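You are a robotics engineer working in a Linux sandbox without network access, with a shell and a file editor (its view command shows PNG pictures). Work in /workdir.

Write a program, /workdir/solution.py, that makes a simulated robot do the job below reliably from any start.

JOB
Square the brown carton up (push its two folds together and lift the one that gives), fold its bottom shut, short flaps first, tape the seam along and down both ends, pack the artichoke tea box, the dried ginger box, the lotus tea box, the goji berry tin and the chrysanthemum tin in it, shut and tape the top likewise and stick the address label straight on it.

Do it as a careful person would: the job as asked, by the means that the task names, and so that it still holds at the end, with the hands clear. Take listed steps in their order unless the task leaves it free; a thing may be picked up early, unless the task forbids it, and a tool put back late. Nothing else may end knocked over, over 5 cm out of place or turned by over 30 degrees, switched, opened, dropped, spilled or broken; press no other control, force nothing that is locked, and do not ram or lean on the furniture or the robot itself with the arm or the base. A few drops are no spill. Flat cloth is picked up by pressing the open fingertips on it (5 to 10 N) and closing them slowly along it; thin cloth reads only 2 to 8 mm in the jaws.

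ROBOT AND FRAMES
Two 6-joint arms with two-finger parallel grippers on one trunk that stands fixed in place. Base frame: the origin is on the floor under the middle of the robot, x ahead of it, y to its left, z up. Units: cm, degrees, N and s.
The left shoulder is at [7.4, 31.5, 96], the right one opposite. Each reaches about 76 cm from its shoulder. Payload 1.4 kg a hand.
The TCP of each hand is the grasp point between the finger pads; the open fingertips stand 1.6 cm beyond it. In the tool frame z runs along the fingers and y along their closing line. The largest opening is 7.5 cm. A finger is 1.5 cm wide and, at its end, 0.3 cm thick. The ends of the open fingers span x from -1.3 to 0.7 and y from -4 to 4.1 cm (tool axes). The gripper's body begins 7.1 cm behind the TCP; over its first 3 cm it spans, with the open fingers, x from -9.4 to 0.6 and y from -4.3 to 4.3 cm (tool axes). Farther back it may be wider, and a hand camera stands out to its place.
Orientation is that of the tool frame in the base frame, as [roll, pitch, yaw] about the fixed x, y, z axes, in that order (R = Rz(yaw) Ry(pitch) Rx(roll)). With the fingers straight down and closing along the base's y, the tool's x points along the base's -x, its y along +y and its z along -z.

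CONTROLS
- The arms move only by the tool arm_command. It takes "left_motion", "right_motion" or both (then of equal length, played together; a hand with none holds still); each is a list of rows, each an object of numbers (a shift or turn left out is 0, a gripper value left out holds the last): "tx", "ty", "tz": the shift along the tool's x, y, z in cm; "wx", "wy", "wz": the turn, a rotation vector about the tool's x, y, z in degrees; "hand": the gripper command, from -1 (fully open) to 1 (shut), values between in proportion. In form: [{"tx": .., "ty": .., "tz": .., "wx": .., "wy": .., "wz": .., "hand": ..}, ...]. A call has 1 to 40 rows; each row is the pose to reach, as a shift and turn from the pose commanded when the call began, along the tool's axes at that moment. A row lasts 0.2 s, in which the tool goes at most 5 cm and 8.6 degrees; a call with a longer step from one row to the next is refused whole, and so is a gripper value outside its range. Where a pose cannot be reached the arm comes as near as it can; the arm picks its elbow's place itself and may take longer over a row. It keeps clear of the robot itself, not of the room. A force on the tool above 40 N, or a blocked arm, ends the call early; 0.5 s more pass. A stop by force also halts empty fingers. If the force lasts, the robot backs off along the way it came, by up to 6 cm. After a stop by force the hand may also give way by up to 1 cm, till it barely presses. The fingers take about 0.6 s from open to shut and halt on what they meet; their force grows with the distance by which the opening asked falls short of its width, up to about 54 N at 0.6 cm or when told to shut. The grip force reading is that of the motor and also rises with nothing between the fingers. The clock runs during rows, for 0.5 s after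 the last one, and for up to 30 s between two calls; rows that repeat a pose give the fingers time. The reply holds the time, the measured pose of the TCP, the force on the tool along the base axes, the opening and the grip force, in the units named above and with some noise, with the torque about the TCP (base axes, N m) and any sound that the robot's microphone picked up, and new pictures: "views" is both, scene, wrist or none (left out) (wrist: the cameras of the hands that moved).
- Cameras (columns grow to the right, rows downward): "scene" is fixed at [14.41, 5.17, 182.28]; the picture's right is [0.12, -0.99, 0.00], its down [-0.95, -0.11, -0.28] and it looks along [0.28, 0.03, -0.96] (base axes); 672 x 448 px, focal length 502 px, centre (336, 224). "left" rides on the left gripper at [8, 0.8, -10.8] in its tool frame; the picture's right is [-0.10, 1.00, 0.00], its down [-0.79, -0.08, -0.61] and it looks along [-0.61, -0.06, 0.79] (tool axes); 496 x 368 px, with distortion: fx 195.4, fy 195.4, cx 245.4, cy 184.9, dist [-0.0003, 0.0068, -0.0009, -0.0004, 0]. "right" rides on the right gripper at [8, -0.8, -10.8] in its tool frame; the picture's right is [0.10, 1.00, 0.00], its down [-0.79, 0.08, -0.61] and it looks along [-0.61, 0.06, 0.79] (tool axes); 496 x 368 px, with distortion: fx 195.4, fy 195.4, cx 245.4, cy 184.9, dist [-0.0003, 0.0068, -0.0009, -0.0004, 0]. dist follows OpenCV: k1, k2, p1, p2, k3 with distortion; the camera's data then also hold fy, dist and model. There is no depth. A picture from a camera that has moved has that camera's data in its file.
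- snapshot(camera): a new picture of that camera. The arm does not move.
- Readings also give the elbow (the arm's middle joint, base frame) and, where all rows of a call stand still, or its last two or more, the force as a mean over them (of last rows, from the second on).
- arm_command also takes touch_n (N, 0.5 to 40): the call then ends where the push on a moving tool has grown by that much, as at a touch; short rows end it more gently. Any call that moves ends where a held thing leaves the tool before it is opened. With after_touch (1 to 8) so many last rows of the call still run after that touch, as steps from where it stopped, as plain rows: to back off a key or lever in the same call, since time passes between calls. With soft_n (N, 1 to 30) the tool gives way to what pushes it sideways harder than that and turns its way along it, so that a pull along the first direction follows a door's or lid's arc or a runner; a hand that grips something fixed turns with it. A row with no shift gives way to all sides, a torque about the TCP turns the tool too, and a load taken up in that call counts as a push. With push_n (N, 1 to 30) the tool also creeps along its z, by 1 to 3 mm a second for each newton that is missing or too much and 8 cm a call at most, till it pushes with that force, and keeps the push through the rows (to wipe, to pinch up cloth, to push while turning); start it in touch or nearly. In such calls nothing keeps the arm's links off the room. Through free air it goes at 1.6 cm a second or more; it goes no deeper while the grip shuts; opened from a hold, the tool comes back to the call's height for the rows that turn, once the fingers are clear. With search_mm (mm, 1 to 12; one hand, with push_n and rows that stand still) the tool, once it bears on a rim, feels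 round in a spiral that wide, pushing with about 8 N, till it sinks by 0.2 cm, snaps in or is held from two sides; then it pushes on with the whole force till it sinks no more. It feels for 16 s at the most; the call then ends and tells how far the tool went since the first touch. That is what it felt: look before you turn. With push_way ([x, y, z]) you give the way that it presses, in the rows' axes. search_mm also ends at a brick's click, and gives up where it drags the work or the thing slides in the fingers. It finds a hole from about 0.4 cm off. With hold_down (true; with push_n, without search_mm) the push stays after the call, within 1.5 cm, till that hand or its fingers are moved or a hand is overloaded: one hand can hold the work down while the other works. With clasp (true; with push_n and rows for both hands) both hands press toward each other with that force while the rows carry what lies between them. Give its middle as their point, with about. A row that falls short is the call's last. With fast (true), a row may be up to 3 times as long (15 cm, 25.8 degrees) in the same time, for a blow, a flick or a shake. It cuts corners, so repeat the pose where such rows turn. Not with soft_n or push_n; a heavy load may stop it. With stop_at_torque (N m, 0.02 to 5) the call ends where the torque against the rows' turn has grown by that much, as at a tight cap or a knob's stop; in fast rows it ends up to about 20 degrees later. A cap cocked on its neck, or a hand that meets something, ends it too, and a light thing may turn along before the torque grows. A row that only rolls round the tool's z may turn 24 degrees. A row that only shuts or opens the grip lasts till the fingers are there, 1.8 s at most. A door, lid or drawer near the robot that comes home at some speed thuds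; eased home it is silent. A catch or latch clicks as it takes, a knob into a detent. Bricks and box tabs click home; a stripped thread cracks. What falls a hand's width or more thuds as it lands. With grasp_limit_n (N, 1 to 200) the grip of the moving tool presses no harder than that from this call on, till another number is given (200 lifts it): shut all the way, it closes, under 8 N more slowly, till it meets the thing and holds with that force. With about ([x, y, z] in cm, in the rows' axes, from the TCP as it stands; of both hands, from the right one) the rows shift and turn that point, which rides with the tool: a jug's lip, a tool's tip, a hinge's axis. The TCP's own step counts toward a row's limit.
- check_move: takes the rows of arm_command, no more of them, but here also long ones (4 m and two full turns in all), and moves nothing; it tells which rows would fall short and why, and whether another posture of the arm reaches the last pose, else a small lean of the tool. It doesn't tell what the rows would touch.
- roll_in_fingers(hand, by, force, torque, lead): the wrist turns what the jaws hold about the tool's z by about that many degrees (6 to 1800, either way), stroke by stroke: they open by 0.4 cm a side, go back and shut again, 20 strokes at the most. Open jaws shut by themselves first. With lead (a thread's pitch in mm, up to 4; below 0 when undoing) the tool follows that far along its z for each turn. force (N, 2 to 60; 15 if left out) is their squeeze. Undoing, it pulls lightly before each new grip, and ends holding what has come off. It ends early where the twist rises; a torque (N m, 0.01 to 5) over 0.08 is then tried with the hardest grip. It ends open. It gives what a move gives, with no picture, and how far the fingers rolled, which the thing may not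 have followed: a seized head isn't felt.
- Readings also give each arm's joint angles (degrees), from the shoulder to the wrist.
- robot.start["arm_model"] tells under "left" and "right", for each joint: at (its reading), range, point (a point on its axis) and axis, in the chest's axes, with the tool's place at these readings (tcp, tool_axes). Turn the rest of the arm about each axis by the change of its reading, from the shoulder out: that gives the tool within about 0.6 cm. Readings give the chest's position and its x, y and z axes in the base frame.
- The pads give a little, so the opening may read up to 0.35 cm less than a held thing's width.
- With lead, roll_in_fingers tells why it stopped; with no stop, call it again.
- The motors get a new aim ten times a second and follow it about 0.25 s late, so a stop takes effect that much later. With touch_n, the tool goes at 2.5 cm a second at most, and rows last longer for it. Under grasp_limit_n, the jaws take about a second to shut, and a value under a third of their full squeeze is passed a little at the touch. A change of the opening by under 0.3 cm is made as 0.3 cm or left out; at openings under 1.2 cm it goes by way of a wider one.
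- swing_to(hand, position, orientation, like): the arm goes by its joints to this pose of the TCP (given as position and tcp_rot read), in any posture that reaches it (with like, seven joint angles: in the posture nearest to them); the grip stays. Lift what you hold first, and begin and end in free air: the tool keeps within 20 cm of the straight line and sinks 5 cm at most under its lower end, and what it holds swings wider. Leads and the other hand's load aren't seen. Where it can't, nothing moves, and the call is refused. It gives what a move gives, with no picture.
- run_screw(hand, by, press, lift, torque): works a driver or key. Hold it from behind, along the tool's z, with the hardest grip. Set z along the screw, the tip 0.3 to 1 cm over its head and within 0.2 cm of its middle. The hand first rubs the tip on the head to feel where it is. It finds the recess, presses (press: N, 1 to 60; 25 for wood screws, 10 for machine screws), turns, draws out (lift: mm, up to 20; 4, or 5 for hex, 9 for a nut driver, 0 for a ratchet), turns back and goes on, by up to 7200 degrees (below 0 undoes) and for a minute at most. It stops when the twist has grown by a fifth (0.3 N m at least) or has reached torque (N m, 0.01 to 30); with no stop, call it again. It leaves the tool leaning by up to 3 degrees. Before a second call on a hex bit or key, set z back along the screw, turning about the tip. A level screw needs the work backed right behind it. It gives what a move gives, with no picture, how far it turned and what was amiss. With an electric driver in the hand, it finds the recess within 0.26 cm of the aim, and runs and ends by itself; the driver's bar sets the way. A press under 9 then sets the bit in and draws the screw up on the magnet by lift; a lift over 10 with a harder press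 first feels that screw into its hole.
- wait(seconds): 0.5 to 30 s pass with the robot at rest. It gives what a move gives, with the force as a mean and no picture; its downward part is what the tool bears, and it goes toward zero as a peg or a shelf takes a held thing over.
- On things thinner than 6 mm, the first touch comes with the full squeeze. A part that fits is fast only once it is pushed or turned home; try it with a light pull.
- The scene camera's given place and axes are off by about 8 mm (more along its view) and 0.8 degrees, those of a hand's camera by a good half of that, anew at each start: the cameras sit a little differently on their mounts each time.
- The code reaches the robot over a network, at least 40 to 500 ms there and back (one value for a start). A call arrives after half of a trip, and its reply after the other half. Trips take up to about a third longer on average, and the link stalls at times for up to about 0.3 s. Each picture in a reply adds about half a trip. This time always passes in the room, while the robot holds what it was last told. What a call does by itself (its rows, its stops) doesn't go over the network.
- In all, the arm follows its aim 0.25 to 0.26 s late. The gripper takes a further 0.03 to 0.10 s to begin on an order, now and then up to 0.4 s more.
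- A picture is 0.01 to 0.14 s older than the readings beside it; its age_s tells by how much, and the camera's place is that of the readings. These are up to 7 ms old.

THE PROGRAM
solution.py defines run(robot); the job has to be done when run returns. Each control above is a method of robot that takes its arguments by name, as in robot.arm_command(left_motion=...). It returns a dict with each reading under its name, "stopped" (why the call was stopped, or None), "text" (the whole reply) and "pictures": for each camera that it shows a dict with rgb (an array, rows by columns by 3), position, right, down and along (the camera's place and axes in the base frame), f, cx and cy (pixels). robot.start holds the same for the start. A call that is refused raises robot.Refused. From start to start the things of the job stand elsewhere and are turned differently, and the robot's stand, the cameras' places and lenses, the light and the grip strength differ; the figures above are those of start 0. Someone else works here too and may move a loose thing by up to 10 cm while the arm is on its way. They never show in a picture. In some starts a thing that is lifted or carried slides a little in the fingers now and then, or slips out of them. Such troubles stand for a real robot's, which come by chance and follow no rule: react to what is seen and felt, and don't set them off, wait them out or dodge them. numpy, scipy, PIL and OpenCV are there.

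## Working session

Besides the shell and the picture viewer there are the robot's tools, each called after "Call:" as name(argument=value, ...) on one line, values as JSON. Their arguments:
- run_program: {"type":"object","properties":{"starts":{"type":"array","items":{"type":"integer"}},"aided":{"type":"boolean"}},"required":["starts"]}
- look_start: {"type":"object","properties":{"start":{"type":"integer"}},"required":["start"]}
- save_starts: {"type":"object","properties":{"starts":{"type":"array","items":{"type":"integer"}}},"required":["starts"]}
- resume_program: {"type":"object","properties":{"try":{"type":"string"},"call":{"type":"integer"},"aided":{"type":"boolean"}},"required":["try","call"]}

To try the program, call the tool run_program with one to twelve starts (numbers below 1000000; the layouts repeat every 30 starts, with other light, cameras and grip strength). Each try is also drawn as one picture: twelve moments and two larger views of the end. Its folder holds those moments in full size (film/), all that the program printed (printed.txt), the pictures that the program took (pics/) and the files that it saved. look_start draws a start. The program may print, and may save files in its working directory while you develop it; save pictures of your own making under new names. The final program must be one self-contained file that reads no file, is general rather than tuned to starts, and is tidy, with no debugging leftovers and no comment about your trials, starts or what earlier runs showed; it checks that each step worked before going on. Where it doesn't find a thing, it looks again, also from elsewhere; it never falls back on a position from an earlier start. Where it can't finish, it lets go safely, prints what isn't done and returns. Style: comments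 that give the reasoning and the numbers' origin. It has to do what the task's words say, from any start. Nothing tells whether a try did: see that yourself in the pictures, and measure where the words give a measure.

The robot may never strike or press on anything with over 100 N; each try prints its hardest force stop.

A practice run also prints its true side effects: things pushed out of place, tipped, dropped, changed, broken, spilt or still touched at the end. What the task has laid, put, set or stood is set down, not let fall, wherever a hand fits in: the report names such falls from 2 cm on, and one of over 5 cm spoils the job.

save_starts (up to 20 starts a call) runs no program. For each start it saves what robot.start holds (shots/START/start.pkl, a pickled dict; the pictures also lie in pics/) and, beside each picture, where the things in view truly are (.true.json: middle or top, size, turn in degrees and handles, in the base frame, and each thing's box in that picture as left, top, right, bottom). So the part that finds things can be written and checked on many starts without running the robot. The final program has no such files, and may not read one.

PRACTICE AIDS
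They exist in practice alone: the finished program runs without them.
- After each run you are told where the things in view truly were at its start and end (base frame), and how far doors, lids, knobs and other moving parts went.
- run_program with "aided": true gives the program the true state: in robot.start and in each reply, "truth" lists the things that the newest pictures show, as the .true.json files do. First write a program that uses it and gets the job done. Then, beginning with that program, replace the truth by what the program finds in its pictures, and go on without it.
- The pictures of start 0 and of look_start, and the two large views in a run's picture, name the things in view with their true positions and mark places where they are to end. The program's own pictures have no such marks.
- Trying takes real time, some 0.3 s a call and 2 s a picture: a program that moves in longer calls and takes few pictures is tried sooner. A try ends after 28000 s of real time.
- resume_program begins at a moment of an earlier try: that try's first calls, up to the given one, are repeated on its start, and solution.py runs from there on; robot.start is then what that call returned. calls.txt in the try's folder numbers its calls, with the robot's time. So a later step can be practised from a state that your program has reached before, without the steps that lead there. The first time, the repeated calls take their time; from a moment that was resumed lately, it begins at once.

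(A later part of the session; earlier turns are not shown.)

```bash
cd /workdir && ls && wc -l src/*.py && cat mk.sh && cat tmp/x.py && cat src/z_dev.py
```

```text
__pycache__
exp
fk.sh
lg.sh
mk.sh
old
pics
runs
shots
solution.py
src
start0
tmp
tr.sh
   113 src/a_geom.py
   115 src/b_arm.py
   223 src/c_move.py
   170 src/d_things.py
   398 src/e_fit.py
   188 src/e_see.py
    64 src/e_truth.py
   199 src/f_poses.py
   825 src/g_job.py
    56 src/z_dev.py
  2351 total
#!/bin/bash
# mk.sh [extra files]: development build
cd /workdir; cat src/a_geom.py src/b_arm.py src/c_move.py src/d_things.py src/e_see.py src/e_fit.py src/e_truth.py src/f_poses.py src/g_job.py "$@" src/z_dev.py > ${OUT:-solution.py}
LIMIT=1200
ATTEMPTS=4


def pack_state(job):
    a, w, e = job.arms, job.world, job.eyes
    def plain(v):
        if isinstance(v, Pose): return ('Pose', v.p, v.R, v.push)
        if isinstance(v, Carton): return ('Carton', {k: plain(x) for k, x in vars(v).items()})
        if isinstance(v, dict): return {k: plain(x) for k, x in v.items()}
        if isinstance(v, list): return [plain(x) for x in v]
        return v
    d = dict(T=DEV['T'], model={k: DEV['start'][k] for k in ('arm_model', 'chest position')},
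             arms={k: getattr(a, k) for k in ('aim', 'goal', 'fault', 'adrift', 'load', 'held', 'read', 'reply')}, world=vars(w),
             eyes={k: getattr(e, k) for k in ('casts', 'mount', 'skew', 'slots', 'cov', 'postures')},
             job={k: v for k, v in vars(job).items() if k not in ('arms', 'world', 'eyes')})
    d['arms']['reply'] = {k: v for k, v in a.reply.items() if k not in ('pictures', 'truth')}
    return dict(n=DEV['n'], blob=base64.b64encode(zlib.compress(pickle.dumps(plain(d)))).decode())
def open_state(s):
    def rich(v):
        if isinstance(v, tuple) and v and isinstance(v[0], str) and v[0] == 'Pose': p = Pose(v[1], v[2]); p.push = v[3]; return p
        if isinstance(v, tuple) and v and isinstance(v[0], str) and v[0] == 'Carton': c = Carton(None); vars(c).update(rich(v[1])); return c
        if isinstance(v, dict): return {k: rich(x) for k, x in v.items()}
        if isinstance(v, list): return [rich(x) for x in v]
        return v
    return dict(rich(pickle.loads(zlib.decompress(base64.b64decode(s['blob'])))), n=s['n'])
class Resumed:
    def __init__(s, robot, d): s._r = robot; s.start = dict(d['arms']['reply'], **d['model'])
    def __getattr__(s, k): return getattr(s._r, k)
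def resumed_job(robot, d):
    robot = Resumed(robot, d); init = Eyes.__init__
    Eyes.__init__ = lambda s, robot, arms, world: vars(s).update(robot=robot, arms=arms, world=world, views=[], seen={}, left_out=set())
    job = Job(robot); Eyes.__init__ = init
    for k in ('arms', 'world', 'eyes'): vars(getattr(job, k)).update(d[k])
    vars(job).update(d['job']); DEV.update(n=d['n'], T=d['T'], start=robot.start)
    return job
def run(robot):
    R = min(RESUME, key=lambda r: abs(r['clock'] - robot.start['clock']) + norm(vec(*r['right']) - robot.start['right_position'])) if robot.start['clock'] > 1 else None
    if R: job = resumed_job(robot, open_state(R['state'])); note('resumed', R['run'], 'clock %.1f, was %.1f' % (robot.start['clock'], R['clock']))
    else: DEV['start'] = robot.start; job = Job(robot)
    if fake(robot): robot.job = job
    t0 = time.process_time()
    try:
        for k, (name, step) in enumerate(job.steps()):
            if R and k < R['step']: continue
            if k >= globals().get('STOP', 99): break
            job.arms.wait(0.5); r = job.arms.reply
            dump(step=k, name=name, clock=r['clock'], right=r['right_position'], state=pack_state(job))
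            note('== %d %s: call %d, clock %.0f, cpu %.1f' % (k, name, DEV['n'], r['clock'], time.process_time() - t0)); job.attempt(step)
        job.arms.wait(0.5); r = job.arms.reply
        dump(step=k if k >= globals().get('STOP', 99) else k + 1, name='end', clock=r['clock'], right=r['right_position'], state=pack_state(job))
        note('== end: call %d, clock %.0f, cpu %.1f' % (DEV['n'], job.arms.reply['clock'], time.process_time() - t0))
    except Trouble as e:
        note('GAVE UP', e, 'clock %.0f' % job.arms.reply['clock'])
        if fake(robot): raise
    except Exception:
        import traceback; note(traceback.format_exc()[-1500:])
        if fake(robot): raise
```

```bash
cd /workdir && cat src/f_poses.py
```

```text
# ---------------------------------------------------------------- how the hands stand for each piece of work
# Each pose is given in the axes of what is worked on. The leans are those that keep the joints
# off their ends and the hand's body and camera off the flaps.

def tips(point, R, force=(0, 0, 0), at=None):
    return tip_at(vec(*point), R).pushing(force, at)


def dragging(floor, side, up=0):
    """A fingertip on the flat carton, near each end of its upper layer. Far out the hand has to
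    point ahead; near the robot its camera would then meet the base plate."""
    pitch = np.interp(floor.p[0], [35, 45], [0, 15])
    if side == 'left':
        return floor @ tips((2.5, 7, 0.85 + up), tool(0, pitch, -15))
    return floor @ tips((2.5, -19, 1.2 + up), tool(20, pitch, 15))


LEFT_FOLD, RIGHT_FOLD = vec(0, 11.26, 0.15), vec(0, -26.8, 0.4)  # fingertips against the flat carton's folds
SPACER = 1.45  # with this opening and the outer finger on the table, the inner one meets the right fold halfway up


def at_left_fold(point, push=0, down=0):
    return tips(point, tool(0, 8, -21), (0, -push, -down))


def at_right_fold(point, shear=FLAT, push=0, down=0, pitch=12):
    """The right fold swings about the far end of its wall."""
    return tips(point + WIDE * vec(0, cos(FLAT) - cos(shear), sin(shear) - sin(FLAT)), tool(0, pitch, 24), (0, push, -down))


def lifting(tilt, flap, along=4.5, hand=None, reach=0):
    """The right hand on the flap of the lying carton's upper wall, seen from the edge that the
    carton stands up about. The flap points at the robot (0) or up (90)."""
    hand = flap if hand is None else hand
    point = turn(tilt * Y) @ vec(-reach, 0, WIDE + 1.5 * CARD) + along * vec(-cos(flap), 0, sin(flap))
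    return tips(point, frame(vec(cos(hand), 0, -sin(hand)) * cos(30) + Y * sin(30), -vec(sin(hand), 0, cos(hand))))


def hanging(reach):
    """How the carton is lifted clear: the tilt at which the hand is right over the edge, and how far beyond the edge's
    final place that should be. Once clear it swings to 75 degrees, which takes the edge back toward the robot."""
    return math.degrees(math.atan2(reach, WIDE + 1.5 * CARD)), 0.75 * (WIDE * sin(75) - reach * cos(75))


def folding_short(side, angle, force=0, off=0):
    """A shut hand pushing a short flap (rim axes). Deeper in, it pushes nearer the hinge."""
    lean = 21 - angle / 11
    R = turn(-lean * X) @ tool(0, 33) if side == 'left' else turn(lean * X) @ tool(90, 20)
    along = max(4.6, 5.8 - 0.65 * (angle / 90) ** 2)
    return tips(on_flap(side, angle, along, 0.5 + off), R, -force * flap_normal(side, angle))


def holding_short(up=0, force=0):
    """The open left hand leans so that one fingertip presses the right flap down and the flank
    of the other the left flap. That spans 9.8 cm, and the gap between the flaps is 7.2."""
    R = turn(-25 * X) @ tool(0, 32)
    return Pose(vec(3.2, -5, up - 0.4) - R @ vec(0, -4.05, 1.6), R).pushing(-force * Z)


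BOTH = 3.2  # the opening with which one hand holds both long flaps


def rolling(wall, angle, back=0, force=(0, 0, 0), hand=None, opening=CARD):
    """A hand that pinches a flap and turns with it, so that nothing shoves the carton: the left one for the
    short flaps, the right one from the end for the long flaps (low for the near one, to pass the end of the
    far one). If it turns less than the flap (hand), it is open and only its outer finger bears on the flap."""
    hand = angle if hand is None else hand
    if wall in ('near', 'far'):
        upright, along = tool(90, 66 if wall == 'near' else 55), -(8 + back / 2) * Y
    else:
        upright, along = tool(0, 33), (1 - back / 2) * X
    face = on_flap(wall, angle, 5.7 + back, CARD / 2 + 0.3 * sin(angle - hand))
    return tips(face - opening / 2 * flap_normal(wall, hand) + along, turn(hand * np.cross(OUT[wall], Z)) @ upright, force)


def pressing(wall, angle=90, force=0):
    return rolling(wall, angle, 0, -force * flap_normal(wall, angle), 0, BOTH)


def holding_near(up=0, force=0):
    return tips((-2.2, 3, 0.45 + up), tool(0, 50), -force * Z)


# The right hand holds the carton against the gun by friction. Near a corner it would be a mere pivot, so it presses
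# as nearly in line with the roller as there is room for, and pushes a little against it: (x, y, push along y).
BRACES = dict(right=(3.8, -7.5, -2), top=(5.5, -8, 0), left=(0.5, -7, 3))


def bracing(stretch, up=0, force=0):
    """The shut hand comes from the far side of the seam, spun so that its wedge points away from the gun."""
    x, y, against = BRACES[stretch]
    return tips((x, y, 0.35 + up), tool(116, 70, 0, 45), (0, against * bool(force), -force))


GUN_GRIP = Pose([-18.5, 3.1, -1], frame([sin(10), 0, -cos(10)], -Y))  # the left hand in the gun's axes


def gun_over(y, z, lean):
    """The gun with its roller over the seam (rim axes); it lays tape toward +y, and the handle leans that way."""
    along = -Z * cos(lean) - Y * sin(lean)
    return Pose([0, y, z], np.column_stack([along, np.cross(-X, along), -X]))


TOP, END = CARD / 2 + ROLLER_R, LONG / 2 + CARD + ROLLER_R  # the roller's middle on the top and on an end wall
TAIL = -5.5  # how far the tape goes down each end, as on the instruction board
# The roller's way as (y, z, lean, push along y, push down, speed). So soft an arm cannot press round a corner, so the
# roller takes both in the air. The blade cuts if the handle leans far back from the normal of what the roller bears on,
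# so the gun lies down before the left corner. It leans over the right corner as far as its side plate allows.
def tape_way(A=8, P=5.5, LEAN=86, PUSH=7, WIDE_=1.2, tilt=False):
    global TAPE_RIGHT, TAPE_TOP, TAPE_LEFT
    TAPE_RIGHT = [(-LONG / 2, TOP + 2.5, 12, 0, 0, 16), (-END - 2, TOP + 1.5, A, 0, 0, 10), (-END - 2, TAIL + 1, A, 0, 0, 12),
                  (-END, TAIL + 1, A, 0, 0, 3), (-END, TAIL + 1, A, P, 0, 4), (-END, -0.8, A, P, 0, 4),
                  (0.6 - END, TOP + 1.2, A, 0, 0, 5), (-10.4, TOP + 1, 10, 0, 0, 6), (-10, TOP, 10, 0, 6, 5)]
    TAPE_TOP = [(-5, TOP, 12, 1, 6, 5), (2, TOP, 22, 1, 6, 6), (5, TOP, 36, 1, 6, 8), (8, TOP, 52, 0.5, 6, 8)]
    TAPE_LEFT = [(9, TOP, 68, 0, 5, 8), (10, TOP, 76, 0, 0, 8), (END + WIDE_, TOP, LEAN - 2, 0, 0, 8), (END + WIDE_, -1.2, LEAN, 0, 0, 8),
                 (END, -1.2, LEAN, -PUSH, 0, 5), (END, TAIL, LEAN, -PUSH, 1.5, 4), (END, TAIL - 0.2, LEAN, -PUSH, 1.5, 0.5),
                 *([(END, TAIL, 48, -4, 1, 8), (END + 2.5, TAIL, 45, 0, 0, 8)] if tilt else [(END + 2.5, TAIL, LEAN, 0, 0, 8)]), (END + 3, 7, 45, 0, 0, 16)]


tape_way()


def aloft(hand):
    """Held level, the gun bends the wrist by 8 degrees, and at the end of a call the robot may take
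    that for a blocked arm. So in free air the hand dips (rim axes), which shortens the gun's lever by a third."""
    return Pose(hand.p - [6, 0, 3], turn(35 * Y) @ hand.R)


CLASPS = dict(left=(1, 38, 25, 45), right=(-1, 40, 60, 120))


def clasping(side, force=0, off=0):
    """A fingertip against an end wall, seen from the point midway between the hands. The rest
    of the hand stays beyond the wall's plane, so that the carton can turn past it."""
    sign, lean, swing, spin = CLASPS[side]
    back = vec(-cos(swing), 0, sin(swing))
    R = frame(-sign * Y * sin(lean) - back * cos(lean), np.cross(back, Y)) @ turn(spin * Z)
    return tips(sign * (LONG / 2 + CARD + 0.3 + off) * Y, R, -sign * force * Y)


# The clasp lies this far from the far wall and over the table: level with the carton's centre of
# gravity and 4.5 cm on this side of it, so that the lifted carton tips away by its own weight.
CLASP_BACK, CLASP_UP = 12.4, 11.6


def laying_down(start, end):
    """The point between the hands while they lift the standing carton, tip it and let it down on its far wall."""
    first = start @ Pose([WIDE / 2 + CARD - CLASP_BACK, 0, CLASP_UP])
    foot = end @ Pose(-(HIGH / 2 + FLAP) * X)
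    arc = [foot @ Pose(turn(tilt * Y) @ vec(-CLASP_BACK, 0, CLASP_UP) + up * Z, turn(hands * Y))
           for tilt, hands, up in ((35, 42, 2.4), (45, 44, 0.6), (55, 44, 0), (67, 44, 0), (79, 44, 0), (90, 44, 0))]
    middle = first.toward(arc[0], 0.4)
    return [first, first + 1.5 * Z, middle + (arc[0].p[2] - 1.5 - middle.p[2]) * Z] + arc


FLOOR = 1.5 * CARD - HIGH  # of the upright carton, below its rim
# Places in the carton as (x, y, pitch), in two rows. The hand is 20 cm long in a 22 cm opening,
# so it reaches the ends pitched, with its camera toward the middle.
SLOTS = {'box': [(3.5, 6, 35), (3.5, -6, 35), (-3.5, 6.4, 35)], 'tin': [(-3.5, -0.3, 0), (-3.5, -7.2, 37)]}
GRIP_UP = 0.8  # the TCP over the middle of a thing
PAD = 0.6  # the middle of an upright finger's pad lies this far beside the TCP
OVER_FLAPS = HIGH + FLAP + 1


def packing(slot, up=0):
    """The hand comes down in the middle. Below, it leans so that its outer finger runs along the wall
    and the wrist's motor keeps off the far flap."""
    x, y, pitch = slot
    share = np.interp(up, [5, 11], [1, 0])
    lean = share * (12 if x > 0 else -8) + np.interp(up, [11, OVER_FLAPS], [0, 14])
    return Pose([share * x, y, FLOOR + BOX[2] / 2 + GRIP_UP + 0.3 + up], turn(-lean * Y) @ tool(90 * np.sign(y), pitch))


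# The right hand's ways to pinch the label, in the label's axes, the most level first. It overhangs the feeder's peel plate by 2.4 cm.
PINCHED = 1.5
LABEL_GRIPS = [tip_at(vec(PINCHED - LABEL[0] / 2, 0, 0.2), tool(yaw, pitch, 0, 90)) for pitch in (66, 58, 50) for yaw in (0, 12, -12, 24, -24)]
LABEL_PLACE = Pose([3.1, 0, CARD / 2], turn(90 * Z))  # beside the seam and along it (rim axes), as on the instruction board


def tilted(grip, pitch):
    """The same grip with the fingers turned to another pitch about the pinch."""
    pinch = Pose((PINCHED - LABEL[0] / 2) * X)
    return pinch @ Pose(R=turn((math.degrees(math.acos(-grip.R[2, 2])) - pitch) * Y)) @ pinch.inv() @ grip


def labelling(grip, up):
    """The hand that holds the label's near end so far over its place, while the far end lies there."""
    free = LABEL[0] - PINCHED
    return LABEL_PLACE @ (tilted(grip, 64) + (free - math.sqrt(free ** 2 - min(up, 4) ** 2), 0, 0.5 + up))


DABS = [(3, 0), (0, 0), (-4.3, 0), (-4.3, 2.4), (0, 2.4), (4.3, 2.4), (4.3, -2.4), (0, -2.4), (-4.3, -2.4)]  # from the middle outward


def smoothing(along, across, up=0, force=0):
    """The shut left hand on the label."""
    return tips(LABEL_PLACE @ vec(along, across, 0.3 + up), tool(0, 30, -12), -force * Z)
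```

```bash
cd /workdir && sed -n 1,420p src/g_job.py
```

```text
# ---------------------------------------------------------------- the job

REST = dict(left=Pose([27, 36, 102], tool(-35, 25)), right=Pose([27, -36, 102], tool(35, 25)))
LOOKOUTS = [REST] + [dict(left=Pose([x, y, z], tool(-yaw, pitch)), right=Pose([x, -y, z], tool(yaw, pitch)))
                     for x, y, z, yaw, pitch in ((27, 47, 99, 35, 15), (38, 26, 103, 10, 28))]
SHUT = dict(left=0, right=0)
ATTEMPTS = 5


class Job:
    """Each step starts from what was last seen, so that it can be taken up again after a mishap."""

    def __init__(self, robot):
        self.world = World()
        self.arms = Arms(robot, self.world.obstacles)
        self.eyes = Eyes(robot, self.arms, self.world)
        self.homes = {}  # where each thing was picked up
        self.packed, self.label_grip, self.site = [], None, None
        self.maybe = []  # the other states that the carton may be in if a step goes wrong
        self.flaps_held = self.taped = False

    @property
    def carton(self):
        return self.world.carton

    def steps(self):
        return [('finding the things', self.survey),
                ('squaring the carton', self.square),
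                ('standing it bottom up', self.stand_bottom_up),
                ('folding the bottom shut', self.fold_shut),
                ('taping the bottom', self.tape),
                ('laying it on its side', self.lay_down),
                ('standing it upright', self.stand_upright),
                *[('packing', self.pack_next)] * len(GOODS),
                ('folding the top shut', self.fold_shut),
                ('taping the top', self.tape),
                ('sticking the label on', self.stick_label),
                ('smoothing the label', self.smooth_label)]

    def attempt(self, step):
        for tries in range(ATTEMPTS):
            try:
                if tries:
                    self.let_go(keep=['address label'])  # it would cling to the fingers
                    self.take_stock()
                step()
                self.maybe = []
                return
            except Trouble as trouble:
                note('TROUBLE', trouble); film(self)  #D
                if tries == ATTEMPTS - 1:
                    raise

    # ------------------------------------------------------------ looking

    def survey(self):
        for poses in LOOKOUTS:
            self.arms.travel(SHUT, **poses)
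            before = self.eyes.save()
            missing = self.eyes.survey()
            note('missing', missing)  #D
            if not missing:
                for name in ('carton', *LOOSE): show_look(self, name)  #D
                return
            self.eyes.restore(before)
        raise Trouble('cannot find the ' + ', '.join(missing))

    def take_stock(self):
        if self.carton:
            for poses in LOOKOUTS:
                self.arms.travel(SHUT, **poses)
                found = self.eyes.look_at_carton(others=self.maybe, scan=() if self.carton.lying or self.taped else OUT, within=18)
                show_look(self, 'carton')  #D
                if found:
                    return
            raise Trouble('cannot find the carton')

    def see(self, **doubts):
        found = self.eyes.look_at_carton(**doubts)
        show_look(self, 'carton')  #D
        if not found:
            raise Trouble('the carton is not as expected')

    def approach(self, opening=None, scan=(), **goals):
        """Go to poses near the carton and look at it from there."""
        place = self.carton.place
        self.arms.travel(opening, **goals)
        self.see(scan=scan)
        far, round_ = place.gap(self.carton.place)
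        if far > 3 or round_ > 12:
            raise Trouble('the carton has moved')

    def reach_for(self, name, side, opening, choose_way):
        """Bring the open fingers round a thing, again if it has been moved meanwhile.
        The way there, in the thing's axes, starts where the hand looks at it and ends in the grip. Gives the grip."""
        arms, places = self.arms, self.world.places
        for _ in range(5):
            *lead, grip = choose_way()
            arms.travel({side: opening}, **{side: places[name] @ lead[0]})
            if self.shift_of(name, side, grip) < 2:
                place = places[name]
                arms.try_move(**{side: [place @ pose for pose in (*lead[1:], grip)]}, speed=7, rest=1)
                show(self, 'round', name)  #D
                # Between the fingers it may hardly show; then the grip will tell.
                if arms.tip(side)[2] < (place @ grip @ TIP)[2] + 1.5 and not self.shift_of(name, side, grip) > 1.5:
                    return grip
                arms.try_move(**{side: [place @ pose for pose in lead[::-1]]}, speed=10)
            self.seek(name)
        raise Trouble('the %s does not stay in place' % name)

    def shift_of(self, name, side, grip):
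        """How far a thing is from where it was last seen, with 6 degrees as 1 cm; NaN if it does not show."""
        before = self.world.places[name]
        found = self.eyes.look_at(name, 'scene', side)
        show_look(self, name)  #D
        far, round_ = (before @ grip).gap(self.world.places[name] @ grip)
        return max(far, round_ / 6) if found else math.nan

    def seek(self, name):
        """A good may also have fallen into the carton."""
        for poses in LOOKOUTS + [dict(left=self.carton.rim @ packing(slot, OVER_FLAPS)) for slot in SLOTS['box'][:2] if name in GOODS]:
            self.arms.travel(**poses)
            found = self.eyes.look_at(name, *CAMERAS, within=100)
            show_look(self, name)  #D
            if found and self.in_carton(name):
                raise Trouble('the %s has fallen into the carton' % name)
            if found:
                return
        raise Trouble('cannot find the ' + name)

    def viewpoint(self, side, point, normal):
        """A comfortable pose from which a hand's camera looks squarely at a point, past its fingers."""
        arms, mount = self.arms, self.eyes.mount[side]
        poses, merits = [], []
        for _ in range(500):
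            way = unit(normal + 0.5 * Z + arms.dice.normal(0, 0.4, 3))
            eye = point + arms.dice.uniform(17, 28) * way
            R = tool(heading(point - eye) + arms.dice.uniform(-45, 45), arms.dice.uniform(0, 55), arms.dice.uniform(-15, 15))
            pose = Pose(eye - R @ mount.p, R)
            across, down, ahead = (pose @ mount).inv() @ point
            if abs(across) < 0.9 * ahead and -0.65 * ahead < down < 0.5 * abs(across) - 0.2 * ahead:
                poses.append(pose)
                merits.append(way @ normal - pose.gap(arms.goal[side])[0] / 150)
        eases = arms.ease(side, poses, self.world.obstacles(), hand_balls(arms.width(side)))
        return poses[int(np.argmax(np.minimum(eases, 4) + merits))]

    # ------------------------------------------------------------ holding and letting go

    def hold(self, name, side, grip, balls):
        place, home = self.world.places[name], self.homes.get(name)
        if not home or home.gap(place)[0] > 3:
            self.homes[name] = place
        self.world.places[name], self.world.holder[name] = grip.inv(), side
        self.eyes.doubt(name, SLIDE, anew=True)
        self.arms.held[side] = np.c_[grip.inv() @ balls[:, :3], balls[:, 3]]

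    def release(self, name, place):
        side = self.world.holder.pop(name)
        self.world.places[name] = place
        self.eyes.doubt(name, on_table(1, 8 * (name not in TINS)), anew=True)
        self.arms.load[side], self.arms.held[side] = None, np.zeros((0, 4))

    def check_held(self, name):
        if self.arms.width(self.world.holder[name]) < GRIPPED[name] - 1:
            self.release(name, self.homes[name])
            raise Trouble('the %s has slipped out' % name)

    def put_back(self, name):
        arms, side = self.arms, self.world.holder[name]
        home = self.homes[name] @ self.world.places[name].inv()
        arms.travel(**{side: home + 8 * Z})
        arms.try_move(**{side: [home + 2.5 * Z, home]}, speed=7)
        self.release(name, self.homes[name])
        arms.try_move(**{side: home}, speed=4)
        arms.grip(side, min(GRIPPED[name] + 2.6, 7.5), grasp_limit_n=200)
        arms.try_move(**{side: home + 9 * Z}, speed=12)
        self.eyes.look_at(name, 'scene', side)
        show_look(self, name)  #D

    def draw_back(self, side):
        """Out of touch: along the fingers and up, as far as there is room for that."""
        arms, pose = self.arms, self.arms.pose(side)
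        if min(block.gap(arms.balls(side, pose)[0, 4:]) for block in self.world.obstacles()) < 2:
            backs = (0,) if side in self.world.holder.values() else (3.5, 0)
            ways = [[pose @ Pose(-back * Z) + rise * Z for rise in (0.5, up)] for up in (6, 3) for back in backs]
            eases = arms.ease(side, [way[-1] for way in ways], self.world.room(), arms.hand(side))
            arms.try_move(**{side: ways[int(np.argmax(np.minimum(eases, 0.5)))]}, speed=8)

    def let_go(self, keep=()):
        """Draw both hands back from whatever they touch, and put back what they hold."""
        arms, holder = self.arms, self.world.holder
        self.flaps_held = False
        if self.carton and not self.taped:  # folded flaps spring back by two fifths, and the long ones hold the short ones down
            pinned = self.flap('near') > 36
            for wall in OUT:
                rest = SPRUNG if wall in ('near', 'far') else 90 if pinned else 66
                self.carton.set_flaps(min(self.flap(wall), rest), wall)
        for side in SIDES:
            if side not in holder.values() and 0.1 < arms.width(side) < 1:
                arms.try_move(**{side: arms.pose(side)}, opening={side: 2}, rest=2)
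            self.draw_back(side)
        for name in sorted(set(holder) - set(keep)):
            self.check_held(name)
            self.put_back(name)
        arms.travel(SHUT, **REST)

    # ------------------------------------------------------------ where to work

    def ease(self, hands, shapes=(), hold=(), without=()):
        """How comfortable each of some plans is, in cm: the least gap between the room and the hands'
        poses, the carton's shapes or (on the table) the points in hold. hands: (side, balls, poses of each plan)."""
        blocks = self.world.room(without)
        eases = [self.arms.ease(side, [p for plan in plans for p in plan], blocks, balls).reshape(len(plans), -1).min(1)
                 for side, balls, plans in hands]
        if len(shapes):
            eases += [block.gap(np.array(shapes)) for block in blocks]
        if len(hold):
            eases.append(self.world.from_edge(np.array(hold)).min(1))
        return np.min(eases, axis=0)

    def best_place(self, ease, guess, spread=(3, 3, 5), pull=0.03):
        """A random search, ever finer, for a place that is comfortable (3 cm is plenty) and near the guess."""
        guess = best = vec(*guess.p[:2], yaw_of(guess))
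        for scale, count in ((2, 100), (1, 40), (0.6, 30), (0.35, 30), (0.2, 20)):
            tries = np.vstack([best, best + self.arms.dice.normal(0, scale, (count, 3)) * spread])
            eases = np.minimum(ease([spot(*t) for t in tries]), 3)
            pick = np.argmax(eases - pull * np.linalg.norm((tries - guess) * [1, 1, 0.4], axis=1))
            best = tries[pick]
        note('place', f1(best), 'ease %.1f' % eases[pick])  #D
        return spot(*best), eases[pick]

    def ease_at(self, places, hands, shape, hold=(), without=()):
        """The same for work whose poses, shape and footing are given in the axes of its place."""
        return self.ease([(side, balls, [[place @ p for p in poses] for place in places]) for side, balls, poses in hands],
                         [np.c_[place @ shape[:, :3], shape[:, 3]] for place in places],
                         [place @ np.array(hold) for place in places] if len(hold) else (), without)

    # ------------------------------------------------------------ squaring

    def ease_to_square(self, floors):
        return np.max([self.ease_to_push(floors, pitch) for pitch in (12, 26)], axis=0)

    def ease_to_push(self, floors, pitch):
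        right = [at_right_fold(RIGHT_FOLD - Y * (shear == FLAT), shear, pitch=pitch) for shear in (FLAT, 20, 45, 90)]
        hands = [('left', hand_balls(0), [at_left_fold(LEFT_FOLD + Y)]), ('right', hand_balls(SPACER), right)]
        shape = Carton(Pose(-WIDE / 2 * Y)).points()
        return self.ease_at(floors, hands, shape, [LEFT_FOLD - 2 * X, RIGHT_FOLD - 2 * X])

    def ease_to_overbend(self, floors):
        edge = Pose((HIGH / 2 + FLAP) * X)
        hands = [('left', hand_balls(0), [at_left_fold(LEFT_FOLD + Y)]),
                 ('right', hand_balls(SPACER), [at_right_fold(RIGHT_FOLD, shear) for shear in (90, 135)]),
                 ('right', hand_balls(5), [edge @ lifting(0, 0, along, 30, HIGH + FLAP) for along in (4.3, 10.5)])]
        shape = np.vstack([Carton(Pose(-WIDE / 2 * cos(shear) * Y), shear=shear).points() for shear in (90, 135)])
        return self.ease_at(floors, hands, shape, [LEFT_FOLD - 4 * X, -LEFT_FOLD - 4 * X])

    def square(self):
        for force in (17, 22, 27):
            if self.carton.shear < 8:
                self.drag_into_place()
            if abs(self.carton.shear - 90) > 12:
                self.push_folds(force)
            if abs(self.carton.shear - 90) < 12:
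                return
        raise Trouble('the carton does not stay square')

    def drag_into_place(self):
        """The hands need room beside both folds."""
        arms = self.arms
        goal, best = self.best_place(self.ease_to_square, self.carton.floor.toward(spot(41, -1, 0), 0.5))
        for _ in range(4):
            floor = self.carton.floor
            if self.ease_to_square([floor])[0] > min(0.6 * best, best - 0.3, 1.5):
                return
            self.approach(SHUT, **{s: dragging(floor, s, 7) for s in SIDES})
            floor = self.carton.floor
            way = self.drag_way(floor, goal)
            arms.try_move(**{s: [dragging(floor, s, 2), dragging(floor, s, -0.6)] for s in SIDES}, speed=10)
            pressed = {s: [dragging(floor, s).pushing(-4.5 * Z)] for s in SIDES}
            for place in way:
                for s in SIDES:
                    pose = dragging(place, s)
                    slide = pose.p - pressed[s][-1].p
                    pressed[s].append(pose.pushing(2.4 * slide / max(norm(slide), 0.3) - 4.5 * Z))
            arms.try_move(**pressed, speed=8, spin=15)
            arms.move(**{s: [Pose(arms.pose(s).p, arms.goal[s].R) + up * Z for up in (0, 7)] for s in SIDES})
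            self.carton.place = goal @ Pose(-WIDE / 2 * Y)
            self.see()

    def drag_way(self, start, goal):
        """Straight, or round a corner if the flat carton would brush something."""
        shape, ways = Carton(Pose(-WIDE / 2 * Y)).points(), []
        for along_x, along_y, turned in ((0.5, 0.5, 0.5), (1, 0, 0), (1, 0, 1), (0, 1, 0), (0, 1, 1), (0, 0, 1)):
            via = Pose(start.p + (goal.p - start.p) * [along_x, along_y, 0], start.toward(goal, turned).R)
            ways.append([start.toward(via, 0.5), via, via.toward(goal, 0.5), goal])
        eases = [min(self.ease_at(way, [], shape).min(), 1.5) for way in ways]
        return ways[int(np.argmax(eases))]

    def push_folds(self, force):
        """Push the folds together and lift the right one; then bend the walls past square, as they spring back."""
        arms, floor, start = self.arms, self.carton.floor, self.carton.shear if self.carton.shear > 8 else FLAT
        pitch = max((12, 19, 26), key=lambda pitch: min(self.ease_to_push([floor], pitch)[0], 2))
        note('pitch', pitch, '%.1f' % self.ease_to_push([floor], pitch)[0])  #D

        def both(left, right, shear, push, down=0):
            return dict(left=floor @ at_left_fold(left, push, 2), right=floor @ at_right_fold(right, shear, push, down, pitch))

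        def beside(left, right, *ups):
            return dict(left=[floor @ at_left_fold(left + Y + up * Z) for up in ups],
                        right=[floor @ at_right_fold(right - Y + up * Z, start, pitch=pitch) for up in ups])

        def tips_at():
            return [floor.inv() @ arms.tip(side) for side in SIDES]

        def back_off():
            arms.move(**beside(left, right, 0.5, 7), speed=10)
            self.see(others=self.maybe)

        left, right = LEFT_FOLD, RIGHT_FOLD
        self.approach(dict(left=0, right=SPACER), **{s: poses[0] for s, poses in beside(left, right, 6).items()})
        floor = self.carton.floor
        self.maybe = [Carton(floor @ Pose(-WIDE / 2 * cos(shear) * Y), shear=shear) for shear in (FLAT, 15, 30, 50, 70, 90)]
        if start == FLAT:  # the folds are 3 mm thin, so the fingertips take their height from the table
            arms.try_move(**beside(left, right, 2, -0.9), speed=4)
            left, right = (vec(*fold[:2], tip[2]) for fold, tip in zip((left, right), tips_at()))
            show(self, 'landed', f1(left), f1(right))  #D
            if left[2] > LEFT_FOLD[2] + 0.7 or right[2] > RIGHT_FOLD[2] + 0.8 + 0.7 * sin(pitch):
                return back_off()
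            arms.try_move(**both(left, right, FLAT, 3, 2), speed=5)
            arms.try_move(**both(left, right, FLAT, 6), speed=5)
            left, right = tips_at()
            show(self, 'touch', f1(left), f1(right))  #D
            for shear, push in ((10, 10), (11, force), (20, 0.7 * force), (35, 8)):
                arms.try_move(**both(left, right, shear, push, push * sin(shear) / 2.5), speed=6, rest=2 if shear < 20 else 0)
                nearer = norm(left - right) - norm(np.subtract(*tips_at()))
                show(self, 'th%d' % shear, 'span %.2f' % nearer)  #D
                if nearer > 3:  # a finger has slipped over its fold
                    break
            if not 0.9 < nearer < 3:  # the folds come 1.7 cm nearer if it has opened this far
                arms.try_move(**both(left, right, FLAT, 2), speed=8)
                return back_off()
        else:
            arms.try_move(**beside(left, right, 2, 0), speed=4)
            arms.try_move(**both(left, right, start, 3), speed=4)
        rising = [both(left, right, *stage) for stage in ((35, 8, 1.8), (55, 5.6, 3.6), (75, 4.8, 4.2), (90, 4.5, 4.6)) if stage[0] >= min(start, 90)]
        arms.try_move(**{s: [poses[s] for poses in rising] for s in SIDES}, speed=8)
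        self.overbend(floor, left, right)

    def overbend(self, floor, left, right):
        """With a fingertip at each fold of the squared carton; left and right are where they met the flat one."""
        arms = self.arms
        floor, _ = self.best_place(self.ease_to_overbend, floor)
        arms.try_move(left=floor @ at_left_fold(left, 5.5, 1), right=floor @ at_right_fold(right, 90, 3.5, 4.6), speed=6, spin=10)
        show(self, 'shift')  #D

        def leaning(shear, onward, inward):
            return floor @ at_right_fold(right, shear, onward * sin(shear) + inward * cos(shear), inward * sin(shear) - onward * cos(shear))

        # From here the right hand's own weight on the wall keeps the carton from sliding.
        arms.try_move(left=floor @ at_left_fold(left, 2, 1), right=leaning(100, 2.5, 7), speed=6)
        arms.move(left=[floor @ at_left_fold(left + [0, 1, 1]), floor @ at_left_fold(left + [0, 4, 9])], speed=12)
        self.world.carton = Carton(floor @ Pose(-WIDE / 2 * cos(100) * Y), shear=100)
        arms.travel(left=REST['left'])
        arms.try_move(right=[leaning(shear, 2.5, inward) for shear, inward in ((112, 5), (125, 4), (135, 3.5))], speed=8)
        show(self, 'over')  #D
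        arms.wait(8)  # the creases give a little more with time
        arms.move(right=[floor @ at_right_fold(right, shear, 0, down) for shear, down in ((125, 3), (112, 2), (100, 1.5), (90, 1))]
                  + [floor @ at_right_fold(right + [0, -4, 4], 90)], speed=8)
        self.world.carton = Carton(floor, shear=90)
        self.see(others=self.maybe)

    # ------------------------------------------------------------ turning the carton

    def ease_to_work(self, places, upright):
        """For all that is done to the standing carton."""
        carton = Carton(Pose(), lying=False, shear=90)
        carton.flaps['lower', 'near'] = 90 * upright
        rim, shut, gun = carton.rim, hand_balls(0), np.vstack([hand_balls(2.2), np.c_[GUN_GRIP.inv() @ GUN_BALLS[:, :3], GUN_BALLS[:, 3]]])
        edge = rim.inv() @ Pose(-(WIDE / 2 + CARD) * X)
        over, ahead = hanging(rim.p[2])
        stood = [edge @ lifting(90, 87, along, reach=rim.p[2]) + X for along in (4.5, 9.5)] + [edge @ lifting(over, 87, reach=rim.p[2]) + (ahead, 0, 3)]
        taping = [(gun_over(*station[:3]) @ GUN_GRIP).pushing(GUN_WEIGHT * Z) for station in (*TAPE_RIGHT[1:3], *TAPE_LEFT[2:4], TAPE_LEFT[6], TAPE_LEFT[-2])]
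        hands = [('left', shut, [folding_short('left', 0, off=2), holding_short(9.5), holding_near(), rolling('left', 40), rolling('right', 0, 4)]),
                 ('right', shut, [folding_short('right', 0, off=2), rolling('near', 0, 4), rolling('near', 60), rolling('far', 0, 4), rolling('far', 60),
                                  pressing('near'), pressing('far'), bracing('top', 3), bracing('left', 3)] + stood)]
        if upright:
            hands.append(('left', shut, [packing(slot, up) for slot in SLOTS['box'] + SLOTS['tin'] for up in (0, 5, OVER_FLAPS)]))
        else:
            hands += [(s, shut, [rim.inv() @ laying_down(Pose(), Pose())[0] @ clasping(s, off=2)]) for s in SIDES]
        swept = np.vstack([carton.points(), beads((-10.5, -11, 3), (-10.5, 11, 3), 0, 5), beads((10, -11, 10), (10, 11, 10), 0, 5)])  # as it swings
        corners = [(-8.5, -4, 0), (0, -12, 0), (8.5, -12, 0)]  # the nearest corner may stand over the table's edge
        with_gun = self.ease_at(places, [('left', gun, [rim @ p for p in taping])], swept, without=['tape gun', *(GOODS if upright else ())])
        others = self.ease_at(places, [(s, b, [rim @ p for p in poses]) for s, b, poses in hands], swept, corners)
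        # At the right end the arms come near each other. The robot judges that by their aims, and wants 4.7 cm between these balls.
        bodies = [self.arms.chain[s].body(self.arms.chain[s].solve(self.arms.aims(s, [place @ rim @ pose for place in places])), balls)
                  for s, balls, pose in (('left', shut, taping[1]), ('right', shut, bracing('right', 0, 10)))]
        return np.min([with_gun, others, gap_between(*bodies) - 4.7], axis=0)

    def stand_bottom_up(self):
        self.stand_up(False)

    def stand_upright(self):
        self.stand_up(True)

    def stand_up(self, upright):
        """Lift the lying carton by its upper flap till it hangs, and set it down on its far end."""
        if not self.carton.lying:
            return
        if abs(self.carton.shear - 90) > 12:
            self.square()
        arms = self.arms
        place = self.site = self.best_place(lambda places: self.ease_to_work(places, upright), spot(42, 1, -37), (2, 2, 4))[0]
        beyond = HIGH / 2 + (CARD / 2 if upright else FLAP)
        reach = beyond + HIGH / 2
        self.approach(dict(right=5), left=REST['left'], right=self.carton.place @ Pose(beyond * X) @ lifting(0, 0, 10.5, 30, reach) + 2 * Z)
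        self.maybe = [self.carton.copy(), self.carton.copy(place=place @ Pose(-(WIDE / 2 + beyond) * X)), self.carton.copy(place=place, lying=False)]
        start, end = self.carton.place @ Pose(beyond * X), place @ Pose(-(WIDE / 2 + CARD - 0.6) * X)
        arms.move(right=start @ lifting(0, 0, 4.3, 30, reach), speed=8)
```

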